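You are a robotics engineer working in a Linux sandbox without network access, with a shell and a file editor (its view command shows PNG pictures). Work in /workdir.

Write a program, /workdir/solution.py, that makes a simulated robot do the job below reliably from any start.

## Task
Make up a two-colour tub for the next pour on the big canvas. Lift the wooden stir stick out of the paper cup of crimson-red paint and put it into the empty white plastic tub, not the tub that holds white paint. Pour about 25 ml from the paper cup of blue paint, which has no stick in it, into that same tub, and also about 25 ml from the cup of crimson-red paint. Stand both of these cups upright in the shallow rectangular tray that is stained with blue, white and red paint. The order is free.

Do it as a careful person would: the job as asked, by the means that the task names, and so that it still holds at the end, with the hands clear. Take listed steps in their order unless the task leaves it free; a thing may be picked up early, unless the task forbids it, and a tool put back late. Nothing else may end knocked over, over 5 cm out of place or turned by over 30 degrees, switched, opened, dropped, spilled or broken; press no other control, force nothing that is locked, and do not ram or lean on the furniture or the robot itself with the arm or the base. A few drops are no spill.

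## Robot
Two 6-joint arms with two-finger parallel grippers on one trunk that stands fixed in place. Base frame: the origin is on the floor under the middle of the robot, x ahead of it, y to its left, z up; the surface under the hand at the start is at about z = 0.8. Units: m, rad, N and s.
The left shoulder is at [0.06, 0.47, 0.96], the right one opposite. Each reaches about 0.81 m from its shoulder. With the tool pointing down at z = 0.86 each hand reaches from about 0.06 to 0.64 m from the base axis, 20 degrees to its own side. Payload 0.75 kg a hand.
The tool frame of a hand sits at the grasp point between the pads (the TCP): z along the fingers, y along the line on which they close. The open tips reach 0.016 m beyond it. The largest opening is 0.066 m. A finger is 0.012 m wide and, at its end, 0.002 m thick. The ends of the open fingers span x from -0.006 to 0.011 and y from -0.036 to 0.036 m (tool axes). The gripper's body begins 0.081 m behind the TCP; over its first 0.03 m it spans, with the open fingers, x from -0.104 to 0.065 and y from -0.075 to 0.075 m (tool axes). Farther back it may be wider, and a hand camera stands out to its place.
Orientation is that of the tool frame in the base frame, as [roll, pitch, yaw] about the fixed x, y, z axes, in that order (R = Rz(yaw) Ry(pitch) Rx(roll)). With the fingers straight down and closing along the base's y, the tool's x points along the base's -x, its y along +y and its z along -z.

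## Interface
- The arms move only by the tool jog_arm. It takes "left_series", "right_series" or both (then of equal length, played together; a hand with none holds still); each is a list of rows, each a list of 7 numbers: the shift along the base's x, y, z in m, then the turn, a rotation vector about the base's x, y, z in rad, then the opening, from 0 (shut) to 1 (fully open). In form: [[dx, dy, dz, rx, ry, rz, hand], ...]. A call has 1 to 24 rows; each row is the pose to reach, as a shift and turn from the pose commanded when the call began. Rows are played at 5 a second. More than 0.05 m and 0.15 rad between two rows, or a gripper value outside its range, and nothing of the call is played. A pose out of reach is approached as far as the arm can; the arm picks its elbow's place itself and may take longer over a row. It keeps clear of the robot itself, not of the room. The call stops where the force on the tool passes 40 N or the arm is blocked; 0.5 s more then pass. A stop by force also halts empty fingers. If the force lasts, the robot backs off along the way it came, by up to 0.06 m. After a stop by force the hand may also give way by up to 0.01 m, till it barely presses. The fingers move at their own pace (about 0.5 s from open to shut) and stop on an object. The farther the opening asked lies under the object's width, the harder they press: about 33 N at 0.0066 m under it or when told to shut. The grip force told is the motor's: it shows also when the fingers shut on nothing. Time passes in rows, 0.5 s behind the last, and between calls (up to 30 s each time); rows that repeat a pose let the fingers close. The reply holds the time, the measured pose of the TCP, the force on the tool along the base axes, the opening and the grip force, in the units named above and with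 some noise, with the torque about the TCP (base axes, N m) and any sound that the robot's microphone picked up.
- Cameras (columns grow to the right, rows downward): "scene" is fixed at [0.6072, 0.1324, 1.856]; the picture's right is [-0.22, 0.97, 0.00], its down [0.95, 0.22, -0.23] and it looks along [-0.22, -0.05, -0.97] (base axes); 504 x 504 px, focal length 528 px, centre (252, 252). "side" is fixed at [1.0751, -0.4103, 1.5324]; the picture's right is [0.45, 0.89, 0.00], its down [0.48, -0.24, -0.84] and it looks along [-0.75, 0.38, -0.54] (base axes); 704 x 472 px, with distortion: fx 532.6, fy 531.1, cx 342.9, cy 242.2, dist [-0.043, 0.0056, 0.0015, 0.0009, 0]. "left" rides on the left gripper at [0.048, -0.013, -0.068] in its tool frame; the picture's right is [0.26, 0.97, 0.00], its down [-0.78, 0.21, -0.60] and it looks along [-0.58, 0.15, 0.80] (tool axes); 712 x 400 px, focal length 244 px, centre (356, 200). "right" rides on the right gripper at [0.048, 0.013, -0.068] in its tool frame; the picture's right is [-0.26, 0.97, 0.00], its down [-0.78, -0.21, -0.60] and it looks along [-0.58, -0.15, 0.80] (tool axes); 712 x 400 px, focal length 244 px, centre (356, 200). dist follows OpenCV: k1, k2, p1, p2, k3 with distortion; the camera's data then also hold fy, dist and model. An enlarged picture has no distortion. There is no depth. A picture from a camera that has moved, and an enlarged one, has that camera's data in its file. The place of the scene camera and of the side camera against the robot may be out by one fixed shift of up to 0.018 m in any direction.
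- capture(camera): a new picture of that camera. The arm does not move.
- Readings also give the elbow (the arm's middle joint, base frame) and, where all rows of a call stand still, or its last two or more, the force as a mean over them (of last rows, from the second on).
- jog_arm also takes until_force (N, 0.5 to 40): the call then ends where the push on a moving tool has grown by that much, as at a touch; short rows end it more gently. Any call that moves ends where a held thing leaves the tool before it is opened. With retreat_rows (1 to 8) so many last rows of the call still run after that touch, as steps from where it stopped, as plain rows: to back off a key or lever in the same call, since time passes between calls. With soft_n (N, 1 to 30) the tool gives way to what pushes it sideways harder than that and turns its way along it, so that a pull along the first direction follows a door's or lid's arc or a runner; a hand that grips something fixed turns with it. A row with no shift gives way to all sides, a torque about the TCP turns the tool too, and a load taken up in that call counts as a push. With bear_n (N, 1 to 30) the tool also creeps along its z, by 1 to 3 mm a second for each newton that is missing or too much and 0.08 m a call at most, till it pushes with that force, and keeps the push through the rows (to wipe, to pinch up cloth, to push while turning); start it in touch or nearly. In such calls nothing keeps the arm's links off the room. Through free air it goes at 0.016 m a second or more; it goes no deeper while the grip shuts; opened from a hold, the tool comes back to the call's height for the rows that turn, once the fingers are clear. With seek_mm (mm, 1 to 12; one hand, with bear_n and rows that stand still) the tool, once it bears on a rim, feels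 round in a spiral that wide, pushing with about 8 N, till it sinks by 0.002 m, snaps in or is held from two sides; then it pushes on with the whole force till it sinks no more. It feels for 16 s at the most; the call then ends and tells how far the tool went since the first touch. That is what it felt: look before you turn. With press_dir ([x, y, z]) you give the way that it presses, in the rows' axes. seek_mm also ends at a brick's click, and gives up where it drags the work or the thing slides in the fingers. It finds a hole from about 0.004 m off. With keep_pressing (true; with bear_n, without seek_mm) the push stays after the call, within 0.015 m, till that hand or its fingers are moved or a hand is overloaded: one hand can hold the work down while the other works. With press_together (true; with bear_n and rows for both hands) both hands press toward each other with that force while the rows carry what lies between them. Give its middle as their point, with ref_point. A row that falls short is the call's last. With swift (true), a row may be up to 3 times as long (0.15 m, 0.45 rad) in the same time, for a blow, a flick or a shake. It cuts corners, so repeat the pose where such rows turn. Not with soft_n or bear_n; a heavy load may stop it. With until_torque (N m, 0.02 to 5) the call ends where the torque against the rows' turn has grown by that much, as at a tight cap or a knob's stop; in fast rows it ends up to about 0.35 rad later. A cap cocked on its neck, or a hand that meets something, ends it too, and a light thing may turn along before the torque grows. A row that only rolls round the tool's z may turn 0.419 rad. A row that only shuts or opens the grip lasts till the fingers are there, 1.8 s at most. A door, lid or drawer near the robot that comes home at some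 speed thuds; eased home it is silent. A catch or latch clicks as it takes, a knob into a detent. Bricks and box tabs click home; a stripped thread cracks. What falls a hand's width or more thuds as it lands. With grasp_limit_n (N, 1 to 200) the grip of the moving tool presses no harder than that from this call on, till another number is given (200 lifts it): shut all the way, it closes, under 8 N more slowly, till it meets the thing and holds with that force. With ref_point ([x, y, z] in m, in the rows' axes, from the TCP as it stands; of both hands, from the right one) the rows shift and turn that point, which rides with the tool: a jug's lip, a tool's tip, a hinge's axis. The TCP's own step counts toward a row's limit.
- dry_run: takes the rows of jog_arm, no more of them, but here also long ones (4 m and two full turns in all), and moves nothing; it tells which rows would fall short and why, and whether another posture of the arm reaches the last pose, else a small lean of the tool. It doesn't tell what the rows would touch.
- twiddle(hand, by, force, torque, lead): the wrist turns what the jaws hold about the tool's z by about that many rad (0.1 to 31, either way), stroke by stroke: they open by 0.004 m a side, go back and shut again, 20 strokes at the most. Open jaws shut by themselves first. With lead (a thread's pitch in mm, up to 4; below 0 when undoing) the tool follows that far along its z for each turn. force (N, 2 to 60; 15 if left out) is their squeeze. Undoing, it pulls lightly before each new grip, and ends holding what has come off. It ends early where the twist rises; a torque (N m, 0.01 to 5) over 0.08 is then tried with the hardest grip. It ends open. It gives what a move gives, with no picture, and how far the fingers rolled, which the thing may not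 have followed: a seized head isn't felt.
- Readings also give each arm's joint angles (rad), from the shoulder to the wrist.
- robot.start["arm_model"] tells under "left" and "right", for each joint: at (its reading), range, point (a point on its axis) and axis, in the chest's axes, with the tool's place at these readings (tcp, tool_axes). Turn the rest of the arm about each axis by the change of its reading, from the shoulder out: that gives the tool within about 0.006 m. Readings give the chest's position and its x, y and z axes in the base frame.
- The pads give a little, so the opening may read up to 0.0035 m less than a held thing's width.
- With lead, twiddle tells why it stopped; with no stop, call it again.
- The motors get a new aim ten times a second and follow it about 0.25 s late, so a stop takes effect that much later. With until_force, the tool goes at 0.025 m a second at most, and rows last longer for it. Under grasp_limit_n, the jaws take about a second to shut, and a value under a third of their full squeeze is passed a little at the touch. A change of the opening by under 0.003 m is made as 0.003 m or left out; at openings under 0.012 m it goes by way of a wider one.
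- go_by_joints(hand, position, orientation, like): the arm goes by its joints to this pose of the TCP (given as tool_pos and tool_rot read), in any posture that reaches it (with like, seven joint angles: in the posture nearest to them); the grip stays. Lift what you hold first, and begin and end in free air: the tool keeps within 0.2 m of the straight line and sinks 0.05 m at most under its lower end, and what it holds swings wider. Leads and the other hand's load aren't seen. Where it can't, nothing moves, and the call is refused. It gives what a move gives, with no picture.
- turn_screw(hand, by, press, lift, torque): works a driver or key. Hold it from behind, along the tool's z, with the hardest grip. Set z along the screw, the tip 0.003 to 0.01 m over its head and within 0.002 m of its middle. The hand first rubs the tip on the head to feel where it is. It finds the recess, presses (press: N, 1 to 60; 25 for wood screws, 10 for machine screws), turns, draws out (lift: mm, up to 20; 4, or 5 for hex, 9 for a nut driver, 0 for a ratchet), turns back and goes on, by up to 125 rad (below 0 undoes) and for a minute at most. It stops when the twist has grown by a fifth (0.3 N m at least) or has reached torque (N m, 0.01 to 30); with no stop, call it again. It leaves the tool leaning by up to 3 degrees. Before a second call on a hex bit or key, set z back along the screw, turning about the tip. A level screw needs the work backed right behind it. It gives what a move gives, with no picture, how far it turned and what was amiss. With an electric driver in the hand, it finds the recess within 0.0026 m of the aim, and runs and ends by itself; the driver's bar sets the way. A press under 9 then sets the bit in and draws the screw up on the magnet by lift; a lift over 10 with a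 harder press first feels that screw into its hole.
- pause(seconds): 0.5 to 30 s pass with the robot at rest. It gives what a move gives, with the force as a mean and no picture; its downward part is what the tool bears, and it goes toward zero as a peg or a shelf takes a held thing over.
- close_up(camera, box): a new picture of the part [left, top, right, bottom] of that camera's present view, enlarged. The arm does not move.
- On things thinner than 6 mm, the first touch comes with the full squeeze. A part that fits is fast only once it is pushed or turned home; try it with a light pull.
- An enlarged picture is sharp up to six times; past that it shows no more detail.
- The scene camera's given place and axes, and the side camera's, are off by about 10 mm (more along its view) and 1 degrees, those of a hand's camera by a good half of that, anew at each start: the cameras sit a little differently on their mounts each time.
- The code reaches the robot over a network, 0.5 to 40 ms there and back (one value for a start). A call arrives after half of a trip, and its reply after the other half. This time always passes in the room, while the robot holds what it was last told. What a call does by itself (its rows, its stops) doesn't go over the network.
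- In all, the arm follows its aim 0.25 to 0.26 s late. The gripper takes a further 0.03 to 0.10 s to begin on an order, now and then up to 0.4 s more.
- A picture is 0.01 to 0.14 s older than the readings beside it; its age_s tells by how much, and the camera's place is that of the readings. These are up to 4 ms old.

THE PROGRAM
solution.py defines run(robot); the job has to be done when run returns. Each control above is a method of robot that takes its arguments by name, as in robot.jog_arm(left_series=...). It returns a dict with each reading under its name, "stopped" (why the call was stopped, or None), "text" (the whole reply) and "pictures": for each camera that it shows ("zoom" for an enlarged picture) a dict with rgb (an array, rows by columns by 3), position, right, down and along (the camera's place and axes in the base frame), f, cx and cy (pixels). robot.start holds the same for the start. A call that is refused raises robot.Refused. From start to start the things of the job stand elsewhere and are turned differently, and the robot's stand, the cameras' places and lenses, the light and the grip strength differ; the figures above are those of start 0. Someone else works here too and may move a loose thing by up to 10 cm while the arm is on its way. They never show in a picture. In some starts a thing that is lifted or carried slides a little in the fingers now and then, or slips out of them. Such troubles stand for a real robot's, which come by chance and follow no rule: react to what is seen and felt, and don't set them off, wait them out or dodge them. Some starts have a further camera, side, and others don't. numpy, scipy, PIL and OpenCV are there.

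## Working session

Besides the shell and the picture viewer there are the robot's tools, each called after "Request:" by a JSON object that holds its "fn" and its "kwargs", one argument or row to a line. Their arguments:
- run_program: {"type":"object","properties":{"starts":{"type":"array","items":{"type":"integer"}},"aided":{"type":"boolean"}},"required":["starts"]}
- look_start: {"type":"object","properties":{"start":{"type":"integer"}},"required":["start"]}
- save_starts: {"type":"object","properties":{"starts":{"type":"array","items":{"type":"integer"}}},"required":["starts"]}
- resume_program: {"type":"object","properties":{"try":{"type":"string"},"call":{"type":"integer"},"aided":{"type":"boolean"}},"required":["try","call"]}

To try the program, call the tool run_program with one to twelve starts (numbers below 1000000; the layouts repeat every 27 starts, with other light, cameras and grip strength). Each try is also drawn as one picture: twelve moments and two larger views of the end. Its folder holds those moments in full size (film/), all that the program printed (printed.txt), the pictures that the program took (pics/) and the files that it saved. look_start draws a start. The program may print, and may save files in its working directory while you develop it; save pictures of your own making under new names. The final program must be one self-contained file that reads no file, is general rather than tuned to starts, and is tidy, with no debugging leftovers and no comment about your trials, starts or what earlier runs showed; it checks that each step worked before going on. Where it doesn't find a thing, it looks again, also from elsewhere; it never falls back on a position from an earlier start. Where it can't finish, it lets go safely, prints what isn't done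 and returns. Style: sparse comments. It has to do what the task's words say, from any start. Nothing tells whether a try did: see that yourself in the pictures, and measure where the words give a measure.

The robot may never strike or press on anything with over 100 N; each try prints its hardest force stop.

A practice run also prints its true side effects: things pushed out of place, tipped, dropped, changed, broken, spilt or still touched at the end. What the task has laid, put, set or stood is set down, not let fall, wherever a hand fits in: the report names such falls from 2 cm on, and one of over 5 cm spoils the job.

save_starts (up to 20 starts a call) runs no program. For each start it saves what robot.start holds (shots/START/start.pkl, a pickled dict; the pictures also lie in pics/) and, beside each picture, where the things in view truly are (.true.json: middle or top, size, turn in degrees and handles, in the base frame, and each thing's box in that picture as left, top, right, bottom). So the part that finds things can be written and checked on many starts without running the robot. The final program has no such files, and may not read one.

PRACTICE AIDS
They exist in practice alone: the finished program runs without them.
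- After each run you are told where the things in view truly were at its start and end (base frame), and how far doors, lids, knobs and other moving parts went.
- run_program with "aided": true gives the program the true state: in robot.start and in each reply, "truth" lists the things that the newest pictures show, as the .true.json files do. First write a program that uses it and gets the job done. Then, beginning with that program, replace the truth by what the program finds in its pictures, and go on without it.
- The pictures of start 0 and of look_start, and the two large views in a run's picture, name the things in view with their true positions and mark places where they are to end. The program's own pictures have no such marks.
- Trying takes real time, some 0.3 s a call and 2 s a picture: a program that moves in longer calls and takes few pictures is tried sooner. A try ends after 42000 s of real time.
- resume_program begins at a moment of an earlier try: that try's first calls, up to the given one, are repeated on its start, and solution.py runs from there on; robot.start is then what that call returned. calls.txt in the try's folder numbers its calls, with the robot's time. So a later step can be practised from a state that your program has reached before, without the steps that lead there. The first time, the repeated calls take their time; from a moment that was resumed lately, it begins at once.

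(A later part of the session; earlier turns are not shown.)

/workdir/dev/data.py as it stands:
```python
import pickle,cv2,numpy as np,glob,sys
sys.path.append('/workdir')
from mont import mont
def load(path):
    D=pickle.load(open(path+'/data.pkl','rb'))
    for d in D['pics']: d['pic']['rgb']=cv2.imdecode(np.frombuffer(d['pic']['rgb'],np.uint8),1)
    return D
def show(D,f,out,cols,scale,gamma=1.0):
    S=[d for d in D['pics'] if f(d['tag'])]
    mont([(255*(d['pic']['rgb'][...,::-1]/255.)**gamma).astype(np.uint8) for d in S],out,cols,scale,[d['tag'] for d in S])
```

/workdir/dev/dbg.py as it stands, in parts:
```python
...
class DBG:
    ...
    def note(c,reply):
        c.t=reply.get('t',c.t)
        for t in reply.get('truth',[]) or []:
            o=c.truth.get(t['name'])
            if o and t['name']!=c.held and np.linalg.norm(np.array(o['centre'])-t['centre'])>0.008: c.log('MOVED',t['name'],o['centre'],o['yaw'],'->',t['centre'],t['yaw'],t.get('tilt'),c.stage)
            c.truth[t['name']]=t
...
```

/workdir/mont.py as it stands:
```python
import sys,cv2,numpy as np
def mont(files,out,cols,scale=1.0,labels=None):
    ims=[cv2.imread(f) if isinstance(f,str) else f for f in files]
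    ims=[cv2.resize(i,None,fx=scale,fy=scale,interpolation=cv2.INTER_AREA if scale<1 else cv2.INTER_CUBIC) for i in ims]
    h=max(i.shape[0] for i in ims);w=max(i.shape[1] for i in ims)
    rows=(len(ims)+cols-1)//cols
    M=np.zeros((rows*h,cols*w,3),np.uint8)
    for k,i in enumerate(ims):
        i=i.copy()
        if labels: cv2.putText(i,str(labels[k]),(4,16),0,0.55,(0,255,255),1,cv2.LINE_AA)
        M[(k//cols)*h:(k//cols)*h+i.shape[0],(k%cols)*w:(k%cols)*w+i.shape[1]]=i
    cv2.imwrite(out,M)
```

```bash
cd /workdir && for s in 1 3 5 6; do echo == $s; cut -c1-260 runs/010_start$s/log.txt | sed "s/'name': //; s/'size': \[[^]]*\], //"; done
```

```text
== 1
  18.9 MOVED upturned paper cup [0.654, 0.122, 0.839] -50.0 -> [1.06, 0.136, 0.839] -91.0 180 stick near
  19.8 MOVED upturned paper cup [1.06, 0.136, 0.839] -91.0 -> [0.654, 0.122, 0.839] -50.0 180 stick near
  19.8 MOVED upturned paper cup [0.654, 0.122, 0.839] -50.0 -> [1.06, 0.136, 0.839] -91.0 180 stick near
  19.8 MOVED upturned paper cup [1.06, 0.136, 0.839] -91.0 -> [0.654, 0.122, 0.839] -50.0 180 stick near
  19.8 MOVED upturned paper cup [0.654, 0.122, 0.839] -50.0 -> [1.06, 0.136, 0.839] -91.0 180 stick near
  22.6 MOVED upturned paper cup [1.06, 0.136, 0.839] -91.0 -> [0.654, 0.122, 0.839] -50.0 180 stick at
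  22.6 MOVED upturned paper cup [0.654, 0.122, 0.839] -50.0 -> [1.06, 0.136, 0.839] -91.0 180 stick at
  22.6 MOVED upturned paper cup [1.06, 0.136, 0.839] -91.0 -> [0.654, 0.122, 0.839] -50.0 180 stick at
  22.6 MOVED upturned paper cup [0.654, 0.122, 0.839] -50.0 -> [1.06, 0.136, 0.839] -91.0 180 stick at
  22.6 stick width 0.0005
  26.2 MOVED upturned paper cup [1.06, 0.136, 0.839] -91.0 -> [0.654, 0.122, 0.839] -50.0 180 stick shut
  26.2 stick 0.0005 {'magenta stir stick', 'centre': [0.676, 0.238, 0.998], 'yaw': 148.0, 'tilt': 55, 'foot_top_z': [0.936, 1.06]}
  39.8 stick {'magenta stir stick', 'centre': [0.358, 0.132, 0.876], 'yaw': 129.0, 'tilt': 63, 'foot_top_z': [0.808, 0.943]}
  43.9 stick {'magenta stir stick', 'centre': [0.358, 0.132, 0.861], 'yaw': 130.0, 'tilt': 49, 'foot_top_z': [0.804, 0.919]}
  45.2 red pitch 55.0 0.5505718622633635
  59.4 red shut 0.0089 {'magenta paint cup', 'centre': [0.693, 0.221, 0.841], 'yaw': 84.0, 'tilt': 4, 'foot_top_z': [0.799, 0.883]}
  64.5 red up 0.0086 {'magenta paint cup', 'centre': [0.669, 0.228, 0.994], 'yaw': 83.0, 'tilt': 6, 'foot_top_z': [0.95, 1.037]}
 128.4 red width 0.0036 {'magenta paint cup', 'centre': [0.326, 0.092, 0.975], 'yaw': 47.0, 'tilt': 25, 'foot_top_z': [0.92, 1.031]}
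 142.2 MOVED drip tray [0.52, 0.15, 0.811] 90.0 -> [0.523, 0.139, 0.811] 90.0 0 red put high
 145.9 red down {'magenta paint cup', 'centre': [0.509, 0.085, 0.851], 'yaw': 3.0, 'tilt': 30, 'foot_top_z': [0.795, 0.907]}
 172.6 blue shut 0.0067 {'blue paint cup', 'centre': [0.39, -0.001, 0.843], 'yaw': 175.0, 'tilt': 8, 'foot_top_z': [0.797, 0.889]}
 177.7 blue up 0.0067 {'blue paint cup', 'centre': [0.397, -0.006, 0.989], 'yaw': 172.0, 'tilt': 8, 'foot_top_z': [0.944, 1.035]}
 177.7 relay 0.8253915520177495 [ 0.36  -0.1    0.878]
 191.0 blue down {'blue paint cup', 'centre': [0.349, -0.091, 0.842], 'yaw': -170.0, 'tilt': 8, 'foot_top_z': [0.797, 0.888]}
 201.8 blue pitch 59.99999999999999 0.7746332482145256
 219.1 blue shut 0.0062 {'blue paint cup', 'centre': [0.351, -0.105, 0.841], 'yaw': 174.0, 'tilt': 5, 'foot_top_z': [0.799, 0.883]}
 224.0 blue up 0.006 {'blue paint cup', 'centre': [0.35, -0.104, 0.987], 'yaw': 173.0, 'tilt': 4, 'foot_top_z': [0.945, 1.029]}
 288.9 blue width 0.0055 {'blue paint cup', 'centre': [0.324, 0.104, 0.974], 'yaw': -175.0, 'tilt': 3, 'foot_top_z': [0.932, 1.016]}
 302.2 MOVED magenta paint cup [0.518, 0.123, 0.834] -15.0 -> [0.531, 0.101, 0.834] -21.0 84 blue put high
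 308.6 REPLY ['stops so far: 1, the hardest at 40 N', 'stopped in row 2 (left hand): the force on the tool passed its limit at 40 N (the readings are from after the stop); the commanded pose is now the measured one']
== 3
  19.8 MOVED upturned paper cup [0.654, 0.122, 0.839] -50.0 -> [1.06, 0.136, 0.839] -91.0 180 stick near
  20.8 MOVED upturned paper cup [1.06, 0.136, 0.839] -91.0 -> [0.654, 0.122, 0.839] -50.0 180 stick near
  20.8 MOVED upturned paper cup [0.654, 0.122, 0.839] -50.0 -> [1.06, 0.136, 0.839] -91.0 180 stick near
  21.7 MOVED upturned paper cup [1.06, 0.136, 0.839] -91.0 -> [0.654, 0.122, 0.839] -50.0 180 stick near
  21.7 MOVED upturned paper cup [0.654, 0.122, 0.839] -50.0 -> [1.06, 0.136, 0.839] -91.0 180 stick near
  21.7 MOVED upturned paper cup [1.06, 0.136, 0.839] -91.0 -> [0.654, 0.122, 0.839] -50.0 180 stick near
  21.7 MOVED upturned paper cup [0.654, 0.122, 0.839] -50.0 -> [1.06, 0.136, 0.839] -91.0 180 stick near
  24.9 MOVED upturned paper cup [1.06, 0.136, 0.839] -91.0 -> [0.654, 0.122, 0.839] -50.0 180 stick at
  24.9 MOVED upturned paper cup [0.654, 0.122, 0.839] -50.0 -> [1.06, 0.136, 0.839] -91.0 180 stick at
  24.9 MOVED upturned paper cup [1.06, 0.136, 0.839] -91.0 -> [0.654, 0.122, 0.839] -50.0 180 stick at
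  24.9 MOVED upturned paper cup [0.654, 0.122, 0.839] -50.0 -> [1.06, 0.136, 0.839] -91.0 180 stick at
  24.9 stick width 0.0007
  28.5 MOVED upturned paper cup [1.06, 0.136, 0.839] -91.0 -> [0.654, 0.122, 0.839] -50.0 180 stick shut
  28.5 stick 0.0007 {'magenta stir stick', 'centre': [0.674, 0.232, 1.0], 'yaw': 146.0, 'tilt': 53, 'foot_top_z': [0.939, 1.061]}
  40.6 stick {'magenta stir stick', 'centre': [0.331, 0.053, 0.874], 'yaw': 122.0, 'tilt': 63, 'foot_top_z': [0.807, 0.942]}
  43.9 stick {'magenta stir stick', 'centre': [0.336, 0.058, 0.861], 'yaw': 112.0, 'tilt': 49, 'foot_top_z': [0.804, 0.919]}
  45.3 red pitch 50.0 0.4984782087707692
  59.6 red shut 0.0066 {'magenta paint cup', 'centre': [0.702, 0.225, 0.841], 'yaw': 91.0, 'tilt': 3, 'foot_top_z': [0.799, 0.882]}
  64.8 red up 0.0066 {'magenta paint cup', 'centre': [0.682, 0.228, 0.991], 'yaw': 90.0, 'tilt': 3, 'foot_top_z': [0.95, 1.033]}
 129.5 red width 0.0063 {'magenta paint cup', 'centre': [0.301, 0.045, 0.968], 'yaw': 63.0, 'tilt': 2, 'foot_top_z': [0.928, 1.009]}
 151.7 miss [ 0.4 -1.9  4.6] [0.8908 0.9486]
 151.7 red down {'magenta paint cup', 'centre': [0.527, 0.103, 0.845], 'yaw': 65.0, 'tilt': 4, 'foot_top_z': [0.802, 0.887]}
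 163.2 blue pitch 59.99999999999999 0.3897284707619969
 174.5 MOVED upturned paper cup [0.654, 0.122, 0.839] -50.0 -> [0.654, -0.422, 0.839] -50.0 180 blue high
 174.5 MOVED upturned paper cup [0.654, -0.422, 0.839] -50.0 -> [0.654, 0.122, 0.839] -50.0 180 blue high
 174.5 MOVED upturned paper cup [0.654, 0.122, 0.839] -50.0 -> [0.654, -0.422, 0.839] -50.0 180 blue high
 176.7 MOVED upturned paper cup [0.654, -0.422, 0.839] -50.0 -> [0.654, 0.122, 0.839] -50.0 180 blue near
 176.7 MOVED upturned paper cup [0.654, 0.122, 0.839] -50.0 -> [0.654, -0.422, 0.839] -50.0 180 blue near
 176.7 MOVED upturned paper cup [0.654, -0.422, 0.839] -50.0 -> [0.654, 0.122, 0.839] -50.0 180 blue near
 176.7 MOVED upturned paper cup [0.654, 0.122, 0.839] -50.0 -> [0.654, -0.422, 0.839] -50.0 180 blue near
 179.5 MOVED upturned paper cup [0.654, -0.422, 0.839] -50.0 -> [0.654, 0.122, 0.839] -50.0 180 blue at
 179.5 MOVED upturned paper cup [0.654, 0.122, 0.839] -50.0 -> [0.654, -0.422, 0.839] -50.0 180 blue at
 179.5 MOVED upturned paper cup [0.654, -0.422, 0.839] -50.0 -> [0.654, 0.122, 0.839] -50.0 180 blue at
 179.5 MOVED upturned paper cup [0.654, 0.122, 0.839] -50.0 -> [0.654, -0.422, 0.839] -50.0 180 blue at
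 179.5 blue shut 0.0059 {'blue paint cup', 'centre': [0.519, -0.026, 0.84], 'yaw': 2.0, 'tilt': 1, 'foot_top_z': [0.8, 0.88]}
 181.5 MOVED upturned paper cup [0.654, -0.422, 0.839] -50.0 -> [0.654, 0.122, 0.839] -50.0 180 blue shut
 181.5 MOVED upturned paper cup [0.654, 0.122, 0.839] -50.0 -> [0.654, -0.422, 0.839] -50.0 180 blue shut
 184.6 MOVED upturned paper cup [0.654, -0.422, 0.839] -50.0 -> [0.654, 0.122, 0.839] -50.0 180 blue shut
 184.6 blue up 0.0059 {'blue paint cup', 'centre': [0.496, -0.004, 0.989], 'yaw': 1.0, 'tilt': 1, 'foot_top_z': [0.949, 1.029]}
 247.8 blue width 0.0059 {'blue paint cup', 'centre': [0.296, 0.039, 0.969], 'yaw': -7.0, 'tilt': 1, 'foot_top_z': [0.929, 1.009]}
 268.8 blue down {'blue paint cup', 'centre': [0.526, 0.187, 0.845], 'yaw': -29.0, 'tilt': 4, 'foot_top_z': [0.803, 0.886]}
== 5
  19.1 MOVED upturned paper cup [0.654, 0.072, 0.839] -50.0 -> [1.06, 0.086, 0.839] -91.0 180 stick near
  19.1 MOVED upturned paper cup [1.06, 0.086, 0.839] -91.0 -> [0.654, 0.072, 0.839] -50.0 180 stick near
  19.1 MOVED upturned paper cup [0.654, 0.072, 0.839] -50.0 -> [1.06, 0.086, 0.839] -91.0 180 stick near
  21.9 MOVED upturned paper cup [1.06, 0.086, 0.839] -91.0 -> [0.654, 0.072, 0.839] -50.0 180 stick at
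  21.9 MOVED upturned paper cup [0.654, 0.072, 0.839] -50.0 -> [1.06, 0.086, 0.839] -91.0 180 stick at
  21.9 MOVED upturned paper cup [1.06, 0.086, 0.839] -91.0 -> [0.654, 0.072, 0.839] -50.0 180 stick at
  21.9 MOVED upturned paper cup [0.654, 0.072, 0.839] -50.0 -> [1.06, 0.086, 0.839] -91.0 180 stick at
  21.9 stick width 0.0006
  25.5 MOVED upturned paper cup [1.06, 0.086, 0.839] -91.0 -> [0.654, 0.072, 0.839] -50.0 180 stick shut
  25.5 stick 0.0006 {'magenta stir stick', 'centre': [0.662, 0.189, 0.999], 'yaw': 146.0, 'tilt': 55, 'foot_top_z': [0.937, 1.061]}
  38.3 stick {'magenta stir stick', 'centre': [0.34, 0.071, 0.875], 'yaw': 125.0, 'tilt': 64, 'foot_top_z': [0.807, 0.942]}
  41.6 stick {'magenta stir stick', 'centre': [0.343, 0.069, 0.861], 'yaw': 124.0, 'tilt': 49, 'foot_top_z': [0.804, 0.919]}
  43.2 red pitch 45.0 0.42760309651832884
  57.4 red shut 0.0107 {'magenta paint cup', 'centre': [0.695, 0.178, 0.84], 'yaw': 94.0, 'tilt': 2, 'foot_top_z': [0.799, 0.881]}
  63.0 red up 0.0042 {'magenta paint cup', 'centre': [0.688, 0.17, 0.988], 'yaw': 71.0, 'tilt': 17, 'foot_top_z': [0.936, 1.04]}
 127.0 red width 0.004 {'magenta paint cup', 'centre': [0.312, 0.052, 0.97], 'yaw': 35.0, 'tilt': 17, 'foot_top_z': [0.918, 1.021]}
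 149.1 red down {'magenta paint cup', 'centre': [0.525, 0.036, 0.85], 'yaw': 30.0, 'tilt': 25, 'foot_top_z': [0.796, 0.904]}
 166.9 MOVED upturned paper cup [0.654, 0.072, 0.839] -50.0 -> [0.654, -0.472, 0.839] -50.0 180 tub after red
 166.9 MOVED upturned paper cup [0.654, -0.472, 0.839] -50.0 -> [0.654, 0.072, 0.839] -50.0 180 tub after red
 177.5 blue shut 0.0067 {'blue paint cup', 'centre': [0.538, -0.093, 0.84], 'yaw': -110.0, 'tilt': 3, 'foot_top_z': [0.799, 0.882]}
 182.6 blue up 0.0065 {'blue paint cup', 'centre': [0.539, -0.091, 0.988], 'yaw': -109.0, 'tilt': 3, 'foot_top_z': [0.947, 1.03]}
 182.6 relay 0.11971854124414393 [ 0.48  -0.06   0.878]
 191.7 blue down {'blue paint cup', 'centre': [0.482, -0.058, 0.841], 'yaw': -96.0, 'tilt': 3, 'foot_top_z': [0.799, 0.882]}
 203.3 blue pitch 59.99999999999999 0.17689684723081417
 218.9 blue shut 0.0053 {'blue paint cup', 'centre': [0.487, -0.061, 0.84], 'yaw': -103.0, 'tilt': 2, 'foot_top_z': [0.799, 0.881]}
 224.1 blue up 0.0046 {'blue paint cup', 'centre': [0.462, -0.034, 0.985], 'yaw': -107.0, 'tilt': 4, 'foot_top_z': [0.943, 1.027]}
 287.7 blue width 0.0044 {'blue paint cup', 'centre': [0.309, 0.052, 0.969], 'yaw': -102.0, 'tilt': 3, 'foot_top_z': [0.927, 1.01]}
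 301.0 MOVED magenta paint cup [0.518, 0.076, 0.834] 5.0 -> [0.529, 0.054, 0.83] 1.0 83 blue put high
 304.6 MOVED magenta paint cup [0.531, 0.053, 0.829] 2.0 -> [0.533, 0.042, 0.833] 8.0 83 blue put high
 304.6 REPLY ['stopped in row 10 (left hand): the held thing left the tool; the commanded pose is now the measured one']
== 6
  21.7 MOVED upturned paper cup [0.654, 0.122, 0.839] -50.0 -> [1.06, 0.136, 0.839] -91.0 180 stick near
  21.7 MOVED upturned paper cup [1.06, 0.136, 0.839] -91.0 -> [0.654, 0.122, 0.839] -50.0 180 stick near
  21.7 MOVED upturned paper cup [0.654, 0.122, 0.839] -50.0 -> [1.06, 0.136, 0.839] -91.0 180 stick near
  24.3 MOVED upturned paper cup [1.06, 0.136, 0.839] -91.0 -> [0.654, 0.122, 0.839] -50.0 180 stick at
  24.3 MOVED upturned paper cup [0.654, 0.122, 0.839] -50.0 -> [1.06, 0.136, 0.839] -91.0 180 stick at
  24.3 MOVED upturned paper cup [1.06, 0.136, 0.839] -91.0 -> [0.654, 0.122, 0.839] -50.0 180 stick at
  24.3 MOVED upturned paper cup [0.654, 0.122, 0.839] -50.0 -> [1.06, 0.136, 0.839] -91.0 180 stick at
  24.3 stick width 0.0008
  27.9 MOVED upturned paper cup [1.06, 0.136, 0.839] -91.0 -> [0.654, 0.122, 0.839] -50.0 180 stick shut
  27.9 stick 0.0008 {'magenta stir stick', 'centre': [0.678, 0.238, 0.997], 'yaw': 148.0, 'tilt': 56, 'foot_top_z': [0.934, 1.06]}
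  41.7 stick {'magenta stir stick', 'centre': [0.342, 0.108, 0.875], 'yaw': 128.0, 'tilt': 64, 'foot_top_z': [0.806, 0.943]}
  45.0 stick {'magenta stir stick', 'centre': [0.344, 0.109, 0.862], 'yaw': 121.0, 'tilt': 50, 'foot_top_z': [0.803, 0.92]}
  46.6 red pitch 55.0 0.5551259470090334
  54.6 MOVED upturned paper cup [0.654, 0.122, 0.839] -50.0 -> [1.06, 0.136, 0.839] -91.0 180 red high
  55.5 MOVED upturned paper cup [1.06, 0.136, 0.839] -91.0 -> [0.654, 0.122, 0.839] -50.0 180 red high
  55.5 MOVED upturned paper cup [0.654, 0.122, 0.839] -50.0 -> [1.06, 0.136, 0.839] -91.0 180 red high
  56.5 MOVED upturned paper cup [1.06, 0.136, 0.839] -91.0 -> [0.654, 0.122, 0.839] -50.0 180 red high
  56.5 MOVED upturned paper cup [0.654, 0.122, 0.839] -50.0 -> [1.06, 0.136, 0.839] -91.0 180 red high
  57.4 MOVED upturned paper cup [1.06, 0.136, 0.839] -91.0 -> [0.654, 0.122, 0.839] -50.0 180 red high
  57.4 MOVED upturned paper cup [0.654, 0.122, 0.839] -50.0 -> [1.06, 0.136, 0.839] -91.0 180 red high
  58.3 MOVED upturned paper cup [1.06, 0.136, 0.839] -91.0 -> [0.654, 0.122, 0.839] -50.0 180 red high
  58.3 MOVED upturned paper cup [0.654, 0.122, 0.839] -50.0 -> [1.06, 0.136, 0.839] -91.0 180 red high
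  59.3 MOVED upturned paper cup [1.06, 0.136, 0.839] -91.0 -> [0.654, 0.122, 0.839] -50.0 180 red high
  59.3 MOVED upturned paper cup [0.654, 0.122, 0.839] -50.0 -> [1.06, 0.136, 0.839] -91.0 180 red high
  60.2 MOVED upturned paper cup [1.06, 0.136, 0.839] -91.0 -> [0.654, 0.122, 0.839] -50.0 180 red high
  60.2 MOVED upturned paper cup [0.654, 0.122, 0.839] -50.0 -> [1.06, 0.136, 0.839] -91.0 180 red high
  60.2 MOVED upturned paper cup [1.06, 0.136, 0.839] -91.0 -> [0.654, 0.122, 0.839] -50.0 180 red high
  60.2 MOVED upturned paper cup [0.654, 0.122, 0.839] -50.0 -> [1.06, 0.136, 0.839] -91.0 180 red high
  62.4 MOVED upturned paper cup [1.06, 0.136, 0.839] -91.0 -> [0.654, 0.122, 0.839] -50.0 180 red near
  62.4 MOVED upturned paper cup [0.654, 0.122, 0.839] -50.0 -> [1.06, 0.136, 0.839] -91.0 180 red near
  62.4 MOVED upturned paper cup [1.06, 0.136, 0.839] -91.0 -> [0.654, 0.122, 0.839] -50.0 180 red near
  62.4 MOVED upturned paper cup [0.654, 0.122, 0.839] -50.0 -> [1.06, 0.136, 0.839] -91.0 180 red near
  65.1 MOVED upturned paper cup [1.06, 0.136, 0.839] -91.0 -> [0.654, 0.122, 0.839] -50.0 180 red at
  65.1 MOVED upturned paper cup [0.654, 0.122, 0.839] -50.0 -> [1.06, 0.136, 0.839] -91.0 180 red at
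  65.1 MOVED upturned paper cup [1.06, 0.136, 0.839] -91.0 -> [0.654, 0.122, 0.839] -50.0 180 red at
  65.1 MOVED upturned paper cup [0.654, 0.122, 0.839] -50.0 -> [1.06, 0.136, 0.839] -91.0 180 red at
  65.1 red shut 0.0095 {'magenta paint cup', 'centre': [0.692, 0.218, 0.84], 'yaw': 82.0, 'tilt': 3, 'foot_top_z': [0.799, 0.882]}
  67.4 MOVED upturned paper cup [1.06, 0.136, 0.839] -91.0 -> [0.654, 0.122, 0.839] -50.0 180 red shut
  67.4 MOVED upturned paper cup [0.654, 0.122, 0.839] -50.0 -> [1.06, 0.136, 0.839] -91.0 180 red shut
  70.8 MOVED upturned paper cup [1.06, 0.136, 0.839] -91.0 -> [0.654, 0.122, 0.839] -50.0 180 red shut
  70.8 red up 0.0095 {'magenta paint cup', 'centre': [0.672, 0.227, 0.992], 'yaw': 82.0, 'tilt': 4, 'foot_top_z': [0.95, 1.034]}
 136.6 red width 0.0085 {'magenta paint cup', 'centre': [0.303, 0.084, 0.98], 'yaw': 55.0, 'tilt': 8, 'foot_top_z': [0.935, 1.025]}
 157.5 red down {'magenta paint cup', 'centre': [0.516, 0.088, 0.849], 'yaw': 23.0, 'tilt': 17, 'foot_top_z': [0.801, 0.897]}
 174.9 MOVED upturned paper cup [0.654, 0.122, 0.839] -50.0 -> [0.654, -0.422, 0.839] -50.0 180 tub after red
 174.9 MOVED upturned paper cup [0.654, -0.422, 0.839] -50.0 -> [0.654, 0.122, 0.839] -50.0 180 tub after red
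 174.9 MOVED upturned paper cup [0.654, 0.122, 0.839] -50.0 -> [0.654, -0.422, 0.839] -50.0 180 tub after red
 174.9 MOVED upturned paper cup [0.654, -0.422, 0.839] -50.0 -> [0.654, 0.122, 0.839] -50.0 180 tub after red
 178.1 MOVED upturned paper cup [0.654, 0.122, 0.839] -50.0 -> [0.654, -0.422, 0.839] -50.0 180 blue high
 178.1 MOVED upturned paper cup [0.654, -0.422, 0.839] -50.0 -> [0.654, 0.122, 0.839] -50.0 180 blue high
 179.0 MOVED upturned paper cup [0.654, 0.122, 0.839] -50.0 -> [0.654, -0.422, 0.839] -50.0 180 blue high
 179.0 MOVED upturned paper cup [0.654, -0.422, 0.839] -50.0 -> [0.654, 0.122, 0.839] -50.0 180 blue high
 179.0 MOVED upturned paper cup [0.654, 0.122, 0.839] -50.0 -> [0.654, -0.422, 0.839] -50.0 180 blue high
 179.0 MOVED upturned paper cup [0.654, -0.422, 0.839] -50.0 -> [0.654, 0.122, 0.839] -50.0 180 blue high
 181.2 MOVED upturned paper cup [0.654, 0.122, 0.839] -50.0 -> [0.654, -0.422, 0.839] -50.0 180 blue near
 182.2 MOVED upturned paper cup [0.654, -0.422, 0.839] -50.0 -> [0.654, 0.122, 0.839] -50.0 180 blue near
 182.2 MOVED upturned paper cup [0.654, 0.122, 0.839] -50.0 -> [0.654, -0.422, 0.839] -50.0 180 blue near
 182.2 MOVED upturned paper cup [0.654, -0.422, 0.839] -50.0 -> [0.654, 0.122, 0.839] -50.0 180 blue near
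 182.2 MOVED upturned paper cup [0.654, 0.122, 0.839] -50.0 -> [0.654, -0.422, 0.839] -50.0 180 blue near
 184.9 MOVED upturned paper cup [0.654, -0.422, 0.839] -50.0 -> [0.654, 0.122, 0.839] -50.0 180 blue at
 184.9 MOVED upturned paper cup [0.654, 0.122, 0.839] -50.0 -> [0.654, -0.422, 0.839] -50.0 180 blue at
 184.9 MOVED upturned paper cup [0.654, -0.422, 0.839] -50.0 -> [0.654, 0.122, 0.839] -50.0 180 blue at
 184.9 MOVED upturned paper cup [0.654, 0.122, 0.839] -50.0 -> [0.654, -0.422, 0.839] -50.0 180 blue at
 184.9 blue shut 0.0067 {'blue paint cup', 'centre': [0.549, -0.147, 0.839], 'yaw': 115.0, 'tilt': 0, 'foot_top_z': [0.8, 0.879]}
 186.9 MOVED upturned paper cup [0.654, -0.422, 0.839] -50.0 -> [0.654, 0.122, 0.839] -50.0 180 blue shut
 186.9 MOVED upturned paper cup [0.654, 0.122, 0.839] -50.0 -> [0.654, -0.422, 0.839] -50.0 180 blue shut
 189.9 MOVED upturned paper cup [0.654, -0.422, 0.839] -50.0 -> [0.654, 0.122, 0.839] -50.0 180 blue shut
 189.9 MOVED upturned paper cup [0.654, 0.122, 0.839] -50.0 -> [0.654, -0.422, 0.839] -50.0 180 blue shut
 189.9 MOVED upturned paper cup [0.654, -0.422, 0.839] -50.0 -> [0.654, 0.122, 0.839] -50.0 180 blue shut
 189.9 MOVED upturned paper cup [0.654, 0.122, 0.839] -50.0 -> [0.654, -0.422, 0.839] -50.0 180 blue shut
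 189.9 blue up 0.0065 {'blue paint cup', 'centre': [0.547, -0.144, 0.989], 'yaw': 117.0, 'tilt': 3, 'foot_top_z': [0.948, 1.03]}
 189.9 relay 0.5820588275745323 [ 0.36  -0.1    0.878]
 193.4 MOVED upturned paper cup [0.654, -0.422, 0.839] -50.0 -> [0.654, 0.122, 0.839] -50.0 180 blue upz
 200.1 MOVED upturned paper cup [0.654, 0.122, 0.839] -50.0 -> [0.654, -0.422, 0.839] -50.0 180 blue put high
 200.1 MOVED upturned paper cup [0.654, -0.422, 0.839] -50.0 -> [0.654, 0.122, 0.839] -50.0 180 blue put high
 200.1 MOVED upturned paper cup [0.654, 0.122, 0.839] -50.0 -> [0.654, -0.422, 0.839] -50.0 180 blue put high
 200.1 blue down {'blue paint cup', 'centre': [0.36, -0.1, 0.841], 'yaw': 157.0, 'tilt': 2, 'foot_top_z': [0.8, 0.883]}
 201.5 MOVED upturned paper cup [0.654, -0.422, 0.839] -50.0 -> [0.654, 0.122, 0.839] -50.0 180 blue put at
 201.5 MOVED upturned paper cup [0.654, 0.122, 0.839] -50.0 -> [0.654, -0.422, 0.839] -50.0 180 blue put at
 203.7 MOVED upturned paper cup [0.654, -0.422, 0.839] -50.0 -> [0.654, 0.122, 0.839] -50.0 180 blue put at
 203.7 MOVED upturned paper cup [0.654, 0.122, 0.839] -50.0 -> [0.654, -0.422, 0.839] -50.0 180 blue put at
 203.7 MOVED upturned paper cup [0.654, -0.422, 0.839] -50.0 -> [0.654, 0.122, 0.839] -50.0 180 blue put at
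 203.7 MOVED upturned paper cup [0.654, 0.122, 0.839] -50.0 -> [0.654, -0.422, 0.839] -50.0 180 blue put at
 206.2 MOVED upturned paper cup [0.654, -0.422, 0.839] -50.0 -> [0.654, 0.122, 0.839] -50.0 180 blue left
 211.0 blue pitch 59.99999999999999 0.52273284710959
 229.2 blue shut 0.0073 {'blue paint cup', 'centre': [0.355, -0.106, 0.841], 'yaw': 150.0, 'tilt': 4, 'foot_top_z': [0.798, 0.884]}
 234.2 REPLY ['heard: thud', 'stopped in row 10 (left hand): the held thing left the tool; the commanded pose is now the measured one']
```

```bash
cd /workdir && cat > /tmp/a.py <<'E'
import sys; sys.path.append('dev')
from data import *
ims=[];lab=[]
for s in (1,3,5,6):
    D=load(f'runs/010_start{s}')
    for t in ('red at','red shut','red upz','red upright','red put at','red left'):
        d=[d for d in D['pics'] if d['tag']==t][0]
        ims.append(d['pic']['rgb'][...,::-1].copy()); lab.append(f'{s} {t}')
mont(ims,'m1.png',6,0.45,lab)
E
python3 /tmp/a.py
```

```text
(no output)
```

View /workdir/m1.png

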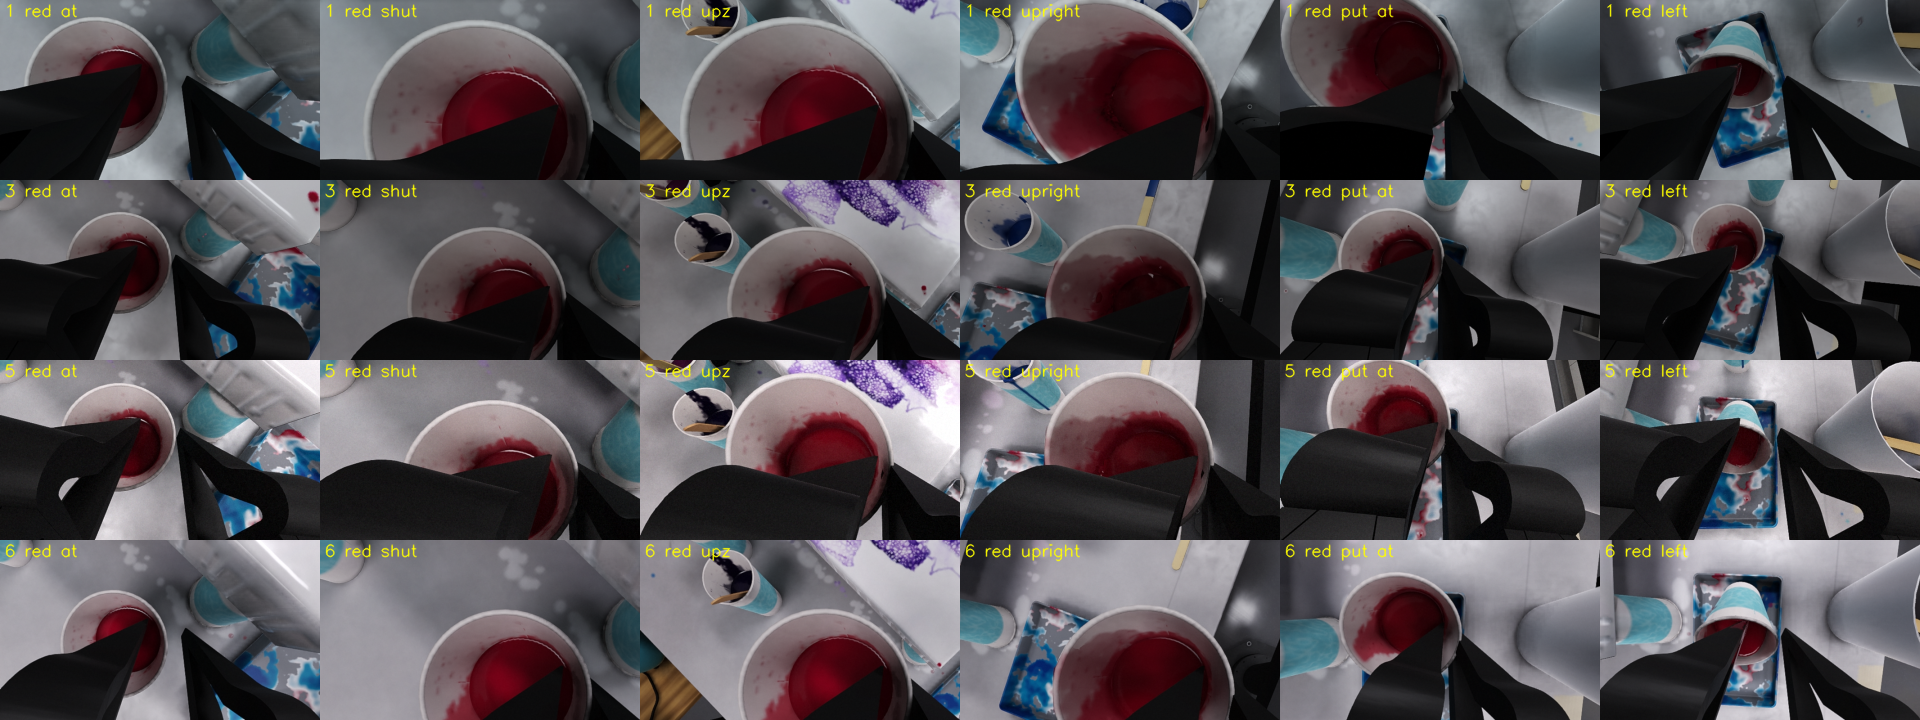

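```bash
cd /workdir && sed -i "s/if o and t\['name'\]!=c.held and/if o and t['name']!=c.held and 'upturned' not in t['name'] and/" dev/dbg.py && cat > /tmp/a.py <<'E'
import pickle,numpy as np,sys
sys.path.append('/workdir')
from mont import mont
from scipy.spatial.transform import Rotation as Ro
np.set_printoptions(suppress=True,precision=3,linewidth=200)
ims=[]
for s in range(40):
    st=pickle.load(open(f'shots/{s}/start.pkl','rb'))
    p=st['pictures']['left']; R=Ro.from_euler('xyz',st['left_tool_rot']).as_matrix()
    o=R.T@(p['position']-np.array(st['left_tool_pos']))
    q=st['pictures']['right']; R2=Ro.from_euler('xyz',st['right_tool_rot']).as_matrix()
    o2=R2.T@(q['position']-np.array(st['right_tool_pos']))
    print(s,p['rgb'].shape[:2],p['f'],o,R.T@p['along'],R.T@p['right'],'| R',q['f'],o2,[k for k in p if k in('dist','model')])
    if s<20: ims.append(p['rgb'][...,::-1].copy())
mont(ims,'m1.png',5,0.45,list(range(20)))
E
python3 /tmp/a.py; tail -8 runs/010_start6/calls.txt | cut -c1-200; ls runs/010_start6/film
```

```text
0 (400, 712) 243.5 [ 0.048 -0.012 -0.068] [-0.576  0.152  0.803] [0.256 0.967 0.   ] | R 243.5 [ 0.048  0.013 -0.069] []
1 (400, 712) 243.5 [ 0.047 -0.011 -0.068] [-0.577  0.153  0.802] [0.257 0.966 0.   ] | R 243.5 [ 0.048  0.013 -0.069] []
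2 (400, 712) 243.5 [ 0.047 -0.014 -0.068] [-0.578  0.153  0.802] [0.257 0.966 0.   ] | R 243.5 [ 0.047  0.012 -0.069] []
3 (400, 712) 243.5 [ 0.049 -0.013 -0.068] [-0.577  0.153  0.803] [ 0.254  0.967 -0.002] | R 243.5 [ 0.048  0.013 -0.069] []
4 (400, 712) 243.5 [ 0.048 -0.013 -0.068] [-0.577  0.153  0.802] [ 0.255  0.967 -0.001] | R 243.5 [ 0.047  0.012 -0.069] []
5 (400, 712) 243.5 [ 0.047 -0.011 -0.068] [-0.576  0.153  0.803] [ 0.255  0.967 -0.001] | R 243.5 [ 0.048  0.013 -0.069] []
6 (400, 712) 243.5 [ 0.048 -0.011 -0.068] [-0.577  0.152  0.802] [0.255 0.967 0.001] | R 243.5 [ 0.048  0.013 -0.069] []
7 (400, 712) 243.5 [ 0.046 -0.013 -0.068] [-0.577  0.153  0.802] [0.257 0.966 0.001] | R 243.5 [ 0.047  0.013 -0.069] []
8 (400, 712) 243.5 [ 0.046 -0.013 -0.068] [-0.576  0.152  0.803] [0.255 0.967 0.001] | R 243.5 [ 0.047  0.013 -0.07 ] []
9 (400, 712) 243.5 [ 0.047 -0.012 -0.068] [-0.577  0.156  0.802] [ 0.258  0.966 -0.002] | R 243.5 [ 0.048  0.013 -0.069] []
10 (400, 712) 243.5 [ 0.049 -0.013 -0.069] [-0.577  0.151  0.803] [0.254 0.967 0.001] | R 243.5 [ 0.048  0.013 -0.069] []
11 (400, 712) 243.5 [ 0.046 -0.012 -0.068] [-0.577  0.153  0.802] [0.256 0.967 0.   ] | R 243.5 [ 0.048  0.013 -0.069] []
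12 (400, 712) 243.5 [ 0.046 -0.012 -0.068] [-0.577  0.153  0.802] [0.257 0.966 0.001] | R 243.5 [ 0.047  0.013 -0.069] []
13 (400, 712) 243.5 [ 0.048 -0.012 -0.068] [-0.577  0.155  0.802] [ 0.257  0.966 -0.001] | R 243.5 [ 0.048  0.013 -0.069] []
14 (400, 712) 243.5 [ 0.047 -0.013 -0.068] [-0.574  0.153  0.804] [ 0.256  0.967 -0.001] | R 243.5 [ 0.047  0.013 -0.069] []
15 (400, 712) 243.5 [ 0.046 -0.013 -0.068] [-0.576  0.15   0.804] [0.255 0.967 0.002] | R 243.5 [ 0.046  0.013 -0.068] []
16 (400, 712) 243.5 [ 0.049 -0.013 -0.068] [-0.576  0.155  0.803] [ 0.258  0.966 -0.001] | R 243.5 [ 0.048  0.012 -0.069] []
17 (400, 712) 243.5 [ 0.047 -0.012 -0.068] [-0.577  0.153  0.802] [ 0.255  0.967 -0.001] | R 243.5 [ 0.048  0.013 -0.069] []
18 (400, 712) 243.5 [ 0.049 -0.013 -0.068] [-0.575  0.152  0.804] [0.257 0.967 0.   ] | R 243.5 [ 0.048  0.012 -0.069] []
19 (400, 712) 243.5 [ 0.048 -0.014 -0.068] [-0.577  0.152  0.803] [0.255 0.967 0.001] | R 243.5 [ 0.047  0.012 -0.07 ] []
20 (400, 712) 243.5 [ 0.047 -0.014 -0.069] [-0.577  0.152  0.803] [0.255 0.967 0.   ] | R 243.5 [ 0.047  0.013 -0.07 ] []
21 (400, 712) 243.5 [ 0.047 -0.014 -0.068] [-0.576  0.153  0.803] [0.257 0.966 0.   ] | R 243.5 [ 0.047  0.013 -0.069] []
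22 (400, 712) 243.5 [ 0.049 -0.012 -0.068] [-0.576  0.154  0.803] [ 0.255  0.967 -0.002] | R 243.5 [ 0.048  0.012 -0.069] []
23 (400, 712) 243.5 [ 0.048 -0.014 -0.069] [-0.576  0.153  0.803] [ 0.255  0.967 -0.001] | R 243.5 [ 0.047  0.012 -0.069] []
24 (400, 712) 243.5 [ 0.047 -0.013 -0.068] [-0.579  0.154  0.801] [0.257 0.966 0.   ] | R 243.5 [ 0.047  0.013 -0.069] []
25 (400, 712) 243.5 [ 0.047 -0.012 -0.068] [-0.576  0.153  0.803] [ 0.255  0.967 -0.002] | R 243.5 [ 0.047  0.013 -0.069] []
26 (400, 712) 243.5 [ 0.048 -0.014 -0.068] [-0.577  0.152  0.802] [0.256 0.967 0.001] | R 243.5 [ 0.047  0.013 -0.069] []
27 (400, 712) 243.5 [ 0.048 -0.011 -0.068] [-0.575  0.154  0.803] [ 0.257  0.966 -0.001] | R 243.5 [ 0.048  0.013 -0.069] []
28 (400, 712) 243.5 [ 0.046 -0.013 -0.068] [-0.577  0.152  0.802] [0.257 0.966 0.001] | R 243.5 [ 0.046  0.013 -0.068] []
29 (400, 712) 243.5 [ 0.047 -0.014 -0.068] [-0.577  0.15   0.803] [0.256 0.967 0.003] | R 243.5 [ 0.047  0.012 -0.069] []
30 (400, 712) 243.5 [ 0.047 -0.013 -0.068] [-0.576  0.155  0.802] [ 0.258  0.966 -0.002] | R 243.5 [ 0.048  0.013 -0.069] []
31 (400, 712) 243.5 [ 0.048 -0.013 -0.068] [-0.577  0.154  0.802] [ 0.256  0.967 -0.001] | R 243.5 [ 0.047  0.012 -0.069] []
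32 (400, 712) 243.5 [ 0.046 -0.012 -0.068] [-0.577  0.152  0.802] [0.256 0.967 0.001] | R 243.5 [ 0.047  0.013 -0.069] []
33 (400, 712) 243.5 [ 0.046 -0.013 -0.068] [-0.577  0.154  0.802] [ 0.257  0.966 -0.001] | R 243.5 [ 0.047  0.013 -0.069] []
34 (400, 712) 243.5 [ 0.049 -0.013 -0.068] [-0.576  0.154  0.803] [0.258 0.966 0.   ] | R 243.5 [ 0.048  0.012 -0.069] []
35 (400, 712) 243.5 [ 0.046 -0.013 -0.068] [-0.576  0.153  0.803] [ 0.255  0.967 -0.001] | R 243.5 [ 0.047  0.013 -0.069] []
36 (400, 712) 243.5 [ 0.049 -0.012 -0.068] [-0.576  0.153  0.803] [0.258 0.966 0.001] | R 243.5 [ 0.048  0.012 -0.069] []
37 (400, 712) 243.5 [ 0.047 -0.012 -0.068] [-0.576  0.152  0.803] [ 0.254  0.967 -0.001] | R 243.5 [ 0.048  0.013 -0.069] []
38 (400, 712) 243.5 [ 0.046 -0.012 -0.068] [-0.578  0.152  0.802] [0.255 0.967 0.   ] | R 243.5 [ 0.049  0.014 -0.068] []
39 (400, 712) 243.5 [ 0.046 -0.013 -0.068] [-0.577  0.151  0.803] [0.254 0.967 0.001] | R 243.5 [ 0.047  0.013 -0.069] []
146 223.6 s capture
147 225.7 s jog_arm
148 226.7 s jog_arm
149 226.7 s capture
150 229.2 s jog_arm
151 229.3 s close_up
152 231.2 s jog_arm
153 234.2 s jog_arm
00_0s.png
01_12s.png
02_24s.png
03_47s.png
04_67s.png
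05_87s.png
06_94s.png
07_116s.png
08_152s.png
09_179s.png
10_200s.png
11_234s.png
```

View /workdir/m1.png

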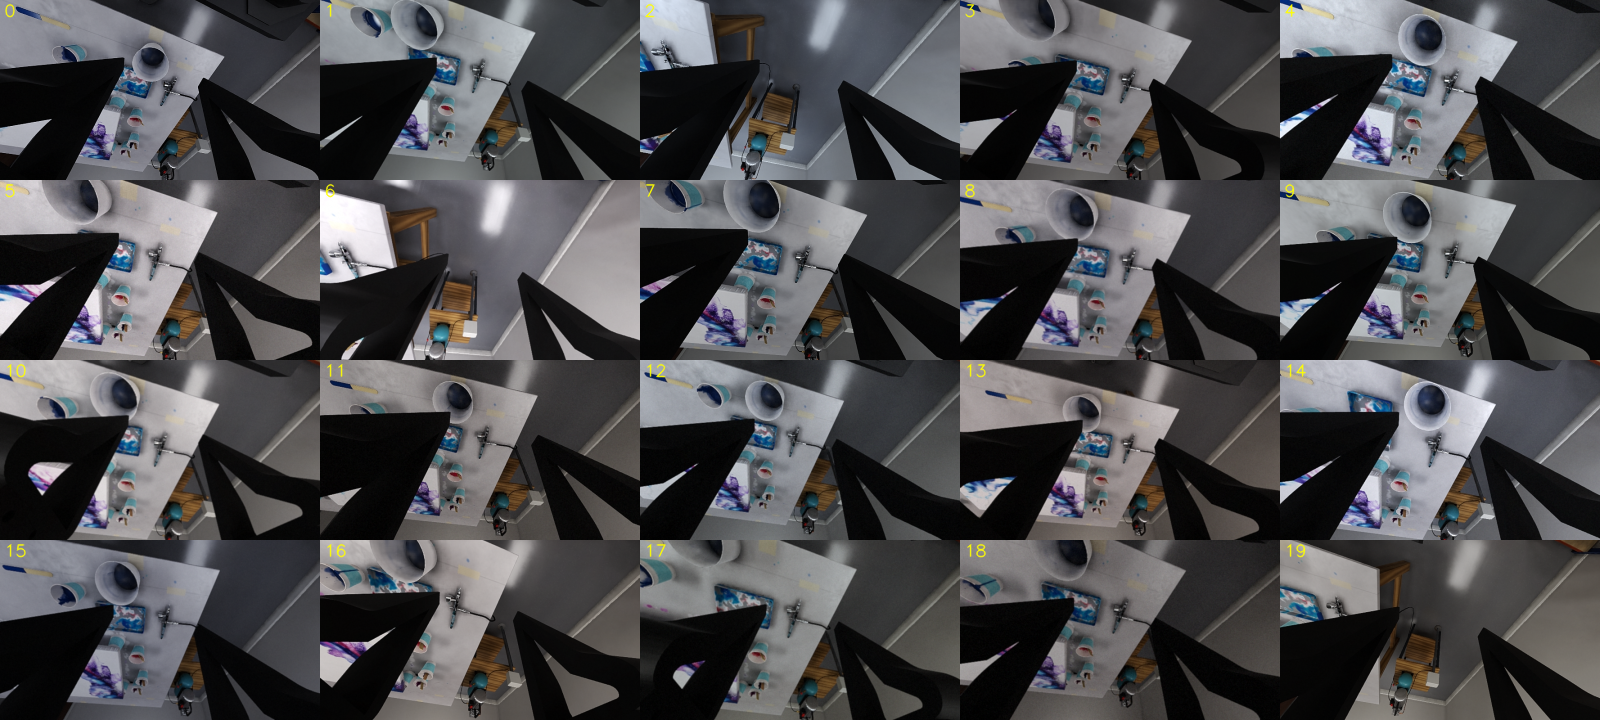

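```bash
cd /workdir && cat > /tmp/a.py <<'E'
import sys; sys.path.append('dev')
from data import *
np.set_printoptions(suppress=True,precision=4,linewidth=200)
D=load('runs/010_start6')
for j in D['joints'][-6:]: print(j[0],j[1],j[3],j[4],j[5])
ims=[d['pic']['rgb'][...,::-1].copy() for d in D['pics'][-3:]]
f=cv2.imread('runs/010_start6/film/11_234s.png'); print(f.shape)
ims.append(cv2.resize(f,None,fx=400/f.shape[0],fy=400/f.shape[0]))
mont(ims,'m1.png',2,0.8)
for s in (1,5,6):
    D=load(f'runs/010_start{s}')
    print(s,[ (int(round(j[4]*1e4)),int(j[5])) for j in D['joints'] if j[4]<0.015])
E
python3 /tmp/a.py
```

```text
left [0.929 0.787 0.962 0.52  1.182 1.644] [8.7, -12.0, -4.5] 0.0325 0.2
left [0.962 0.866 0.937 0.524 1.114 1.653] [-11.0, 17.7, 2.4] 0.0325 0.2
left [0.969 0.871 0.929 0.513 1.108 1.658] [-9.6, 15.5, 2.1] 0.0325 0.2
left [0.97  0.873 0.923 0.513 1.107 1.658] [-14.1, 20.2, 0.3] 0.0073 19.4
left [0.969 0.833 0.866 0.503 1.201 1.702] [-1.7, 0.2, -9.8] 0.007 19.5
left [0.969 0.688 0.803 0.473 1.377 1.805] [-1.9, 1.9, -1.1] 0.0 21.5
(400, 640, 3)
1 [(5, 27), (5, 28), (5, 27), (5, 27), (5, 27), (5, 28), (5, 28), (5, 28), (5, 28), (89, 20), (86, 19), (86, 20), (43, 17), (43, 17), (43, 17), (43, 18), (43, 18), (43, 17), (43, 17), (43, 18), (43, 18), (43, 18), (43, 17), (43, 17), (43, 17), (41, 17), (41, 17), (41, 17), (41, 17), (41, 16), (36, 18), (36, 18), (36, 17), (36, 18), (36, 18), (36, 17), (36, 18), (34, 18), (34, 17), (36, 18), (31, 17), (38, 19), (67, 23), (67, 23), (67, 23), (65, 23), (65, 23), (65, 23), (65, 23), (65, 23), (65, 23), (65, 23), (62, 22), (62, 23), (62, 24), (60, 19), (60, 19), (58, 19), (58, 19), (58, 19), (58, 19), (58, 19), (58, 19), (58, 19), (58, 20), (58, 19), (58, 19), (58, 19), (58, 19), (58, 19), (58, 19), (58, 19), (58, 19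), (58, 19), (55, 18), (55, 18), (55, 19), (55, 18), (55, 18), (55, 18), (55, 17), (48, 19), (46, 19), (48, 19), (48, 19), (55, 21), (53, 21)]
5 [(6, 28), (6, 29), (6, 29), (6, 29), (6, 28), (6, 29), (6, 29), (6, 28), (107, 15), (42, 18), (42, 17), (42, 17), (42, 17), (42, 18), (42, 17), (42, 17), (42, 18), (42, 17), (42, 17), (42, 17), (42, 18), (42, 18), (42, 18), (42, 17), (42, 17), (42, 17), (42, 17), (42, 18), (40, 18), (40, 17), (40, 17), (40, 17), (40, 17), (40, 17), (40, 17), (40, 17), (40, 17), (40, 17), (38, 16), (38, 16), (38, 16), (40, 17), (42, 17), (42, 18), (42, 18), (67, 19), (65, 19), (65, 19), (65, 19), (65, 19), (65, 19), (65, 19), (65, 19), (53, 17), (46, 15), (46, 14), (46, 15), (46, 14), (46, 15), (46, 15), (46, 15), (46, 15), (46, 15), (46, 15), (46, 15), (44, 15), (44, 15), (44, 14), (44, 15), (44, 15), (44, 15), (44, 15), (44, 17), (44, 17), (44, 17), (44, 17), (44, 16), (44, 17), (44, 17), (44, 17), (53, 16), (61, 19), (50, 16)]
6 [(8, 23), (8, 23), (8, 23), (8, 24), (8, 24), (8, 23), (8, 24), (8, 23), (8, 23), (95, 17), (95, 17), (95, 18), (92, 18), (92, 18), (92, 18), (92, 18), (92, 18), (92, 17), (90, 18), (90, 18), (90, 18), (90, 18), (90, 18), (90, 18), (88, 18), (88, 18), (88, 18), (88, 18), (88, 19), (88, 19), (88, 19), (88, 19), (88, 18), (85, 18), (85, 18), (53, 16), (53, 15), (53, 16), (50, 15), (53, 15), (53, 16), (53, 16), (57, 16), (55, 16), (55, 16), (67, 21), (65, 20), (65, 20), (65, 20), (65, 20), (65, 20), (65, 20), (73, 19), (70, 19), (0, 21)]
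```

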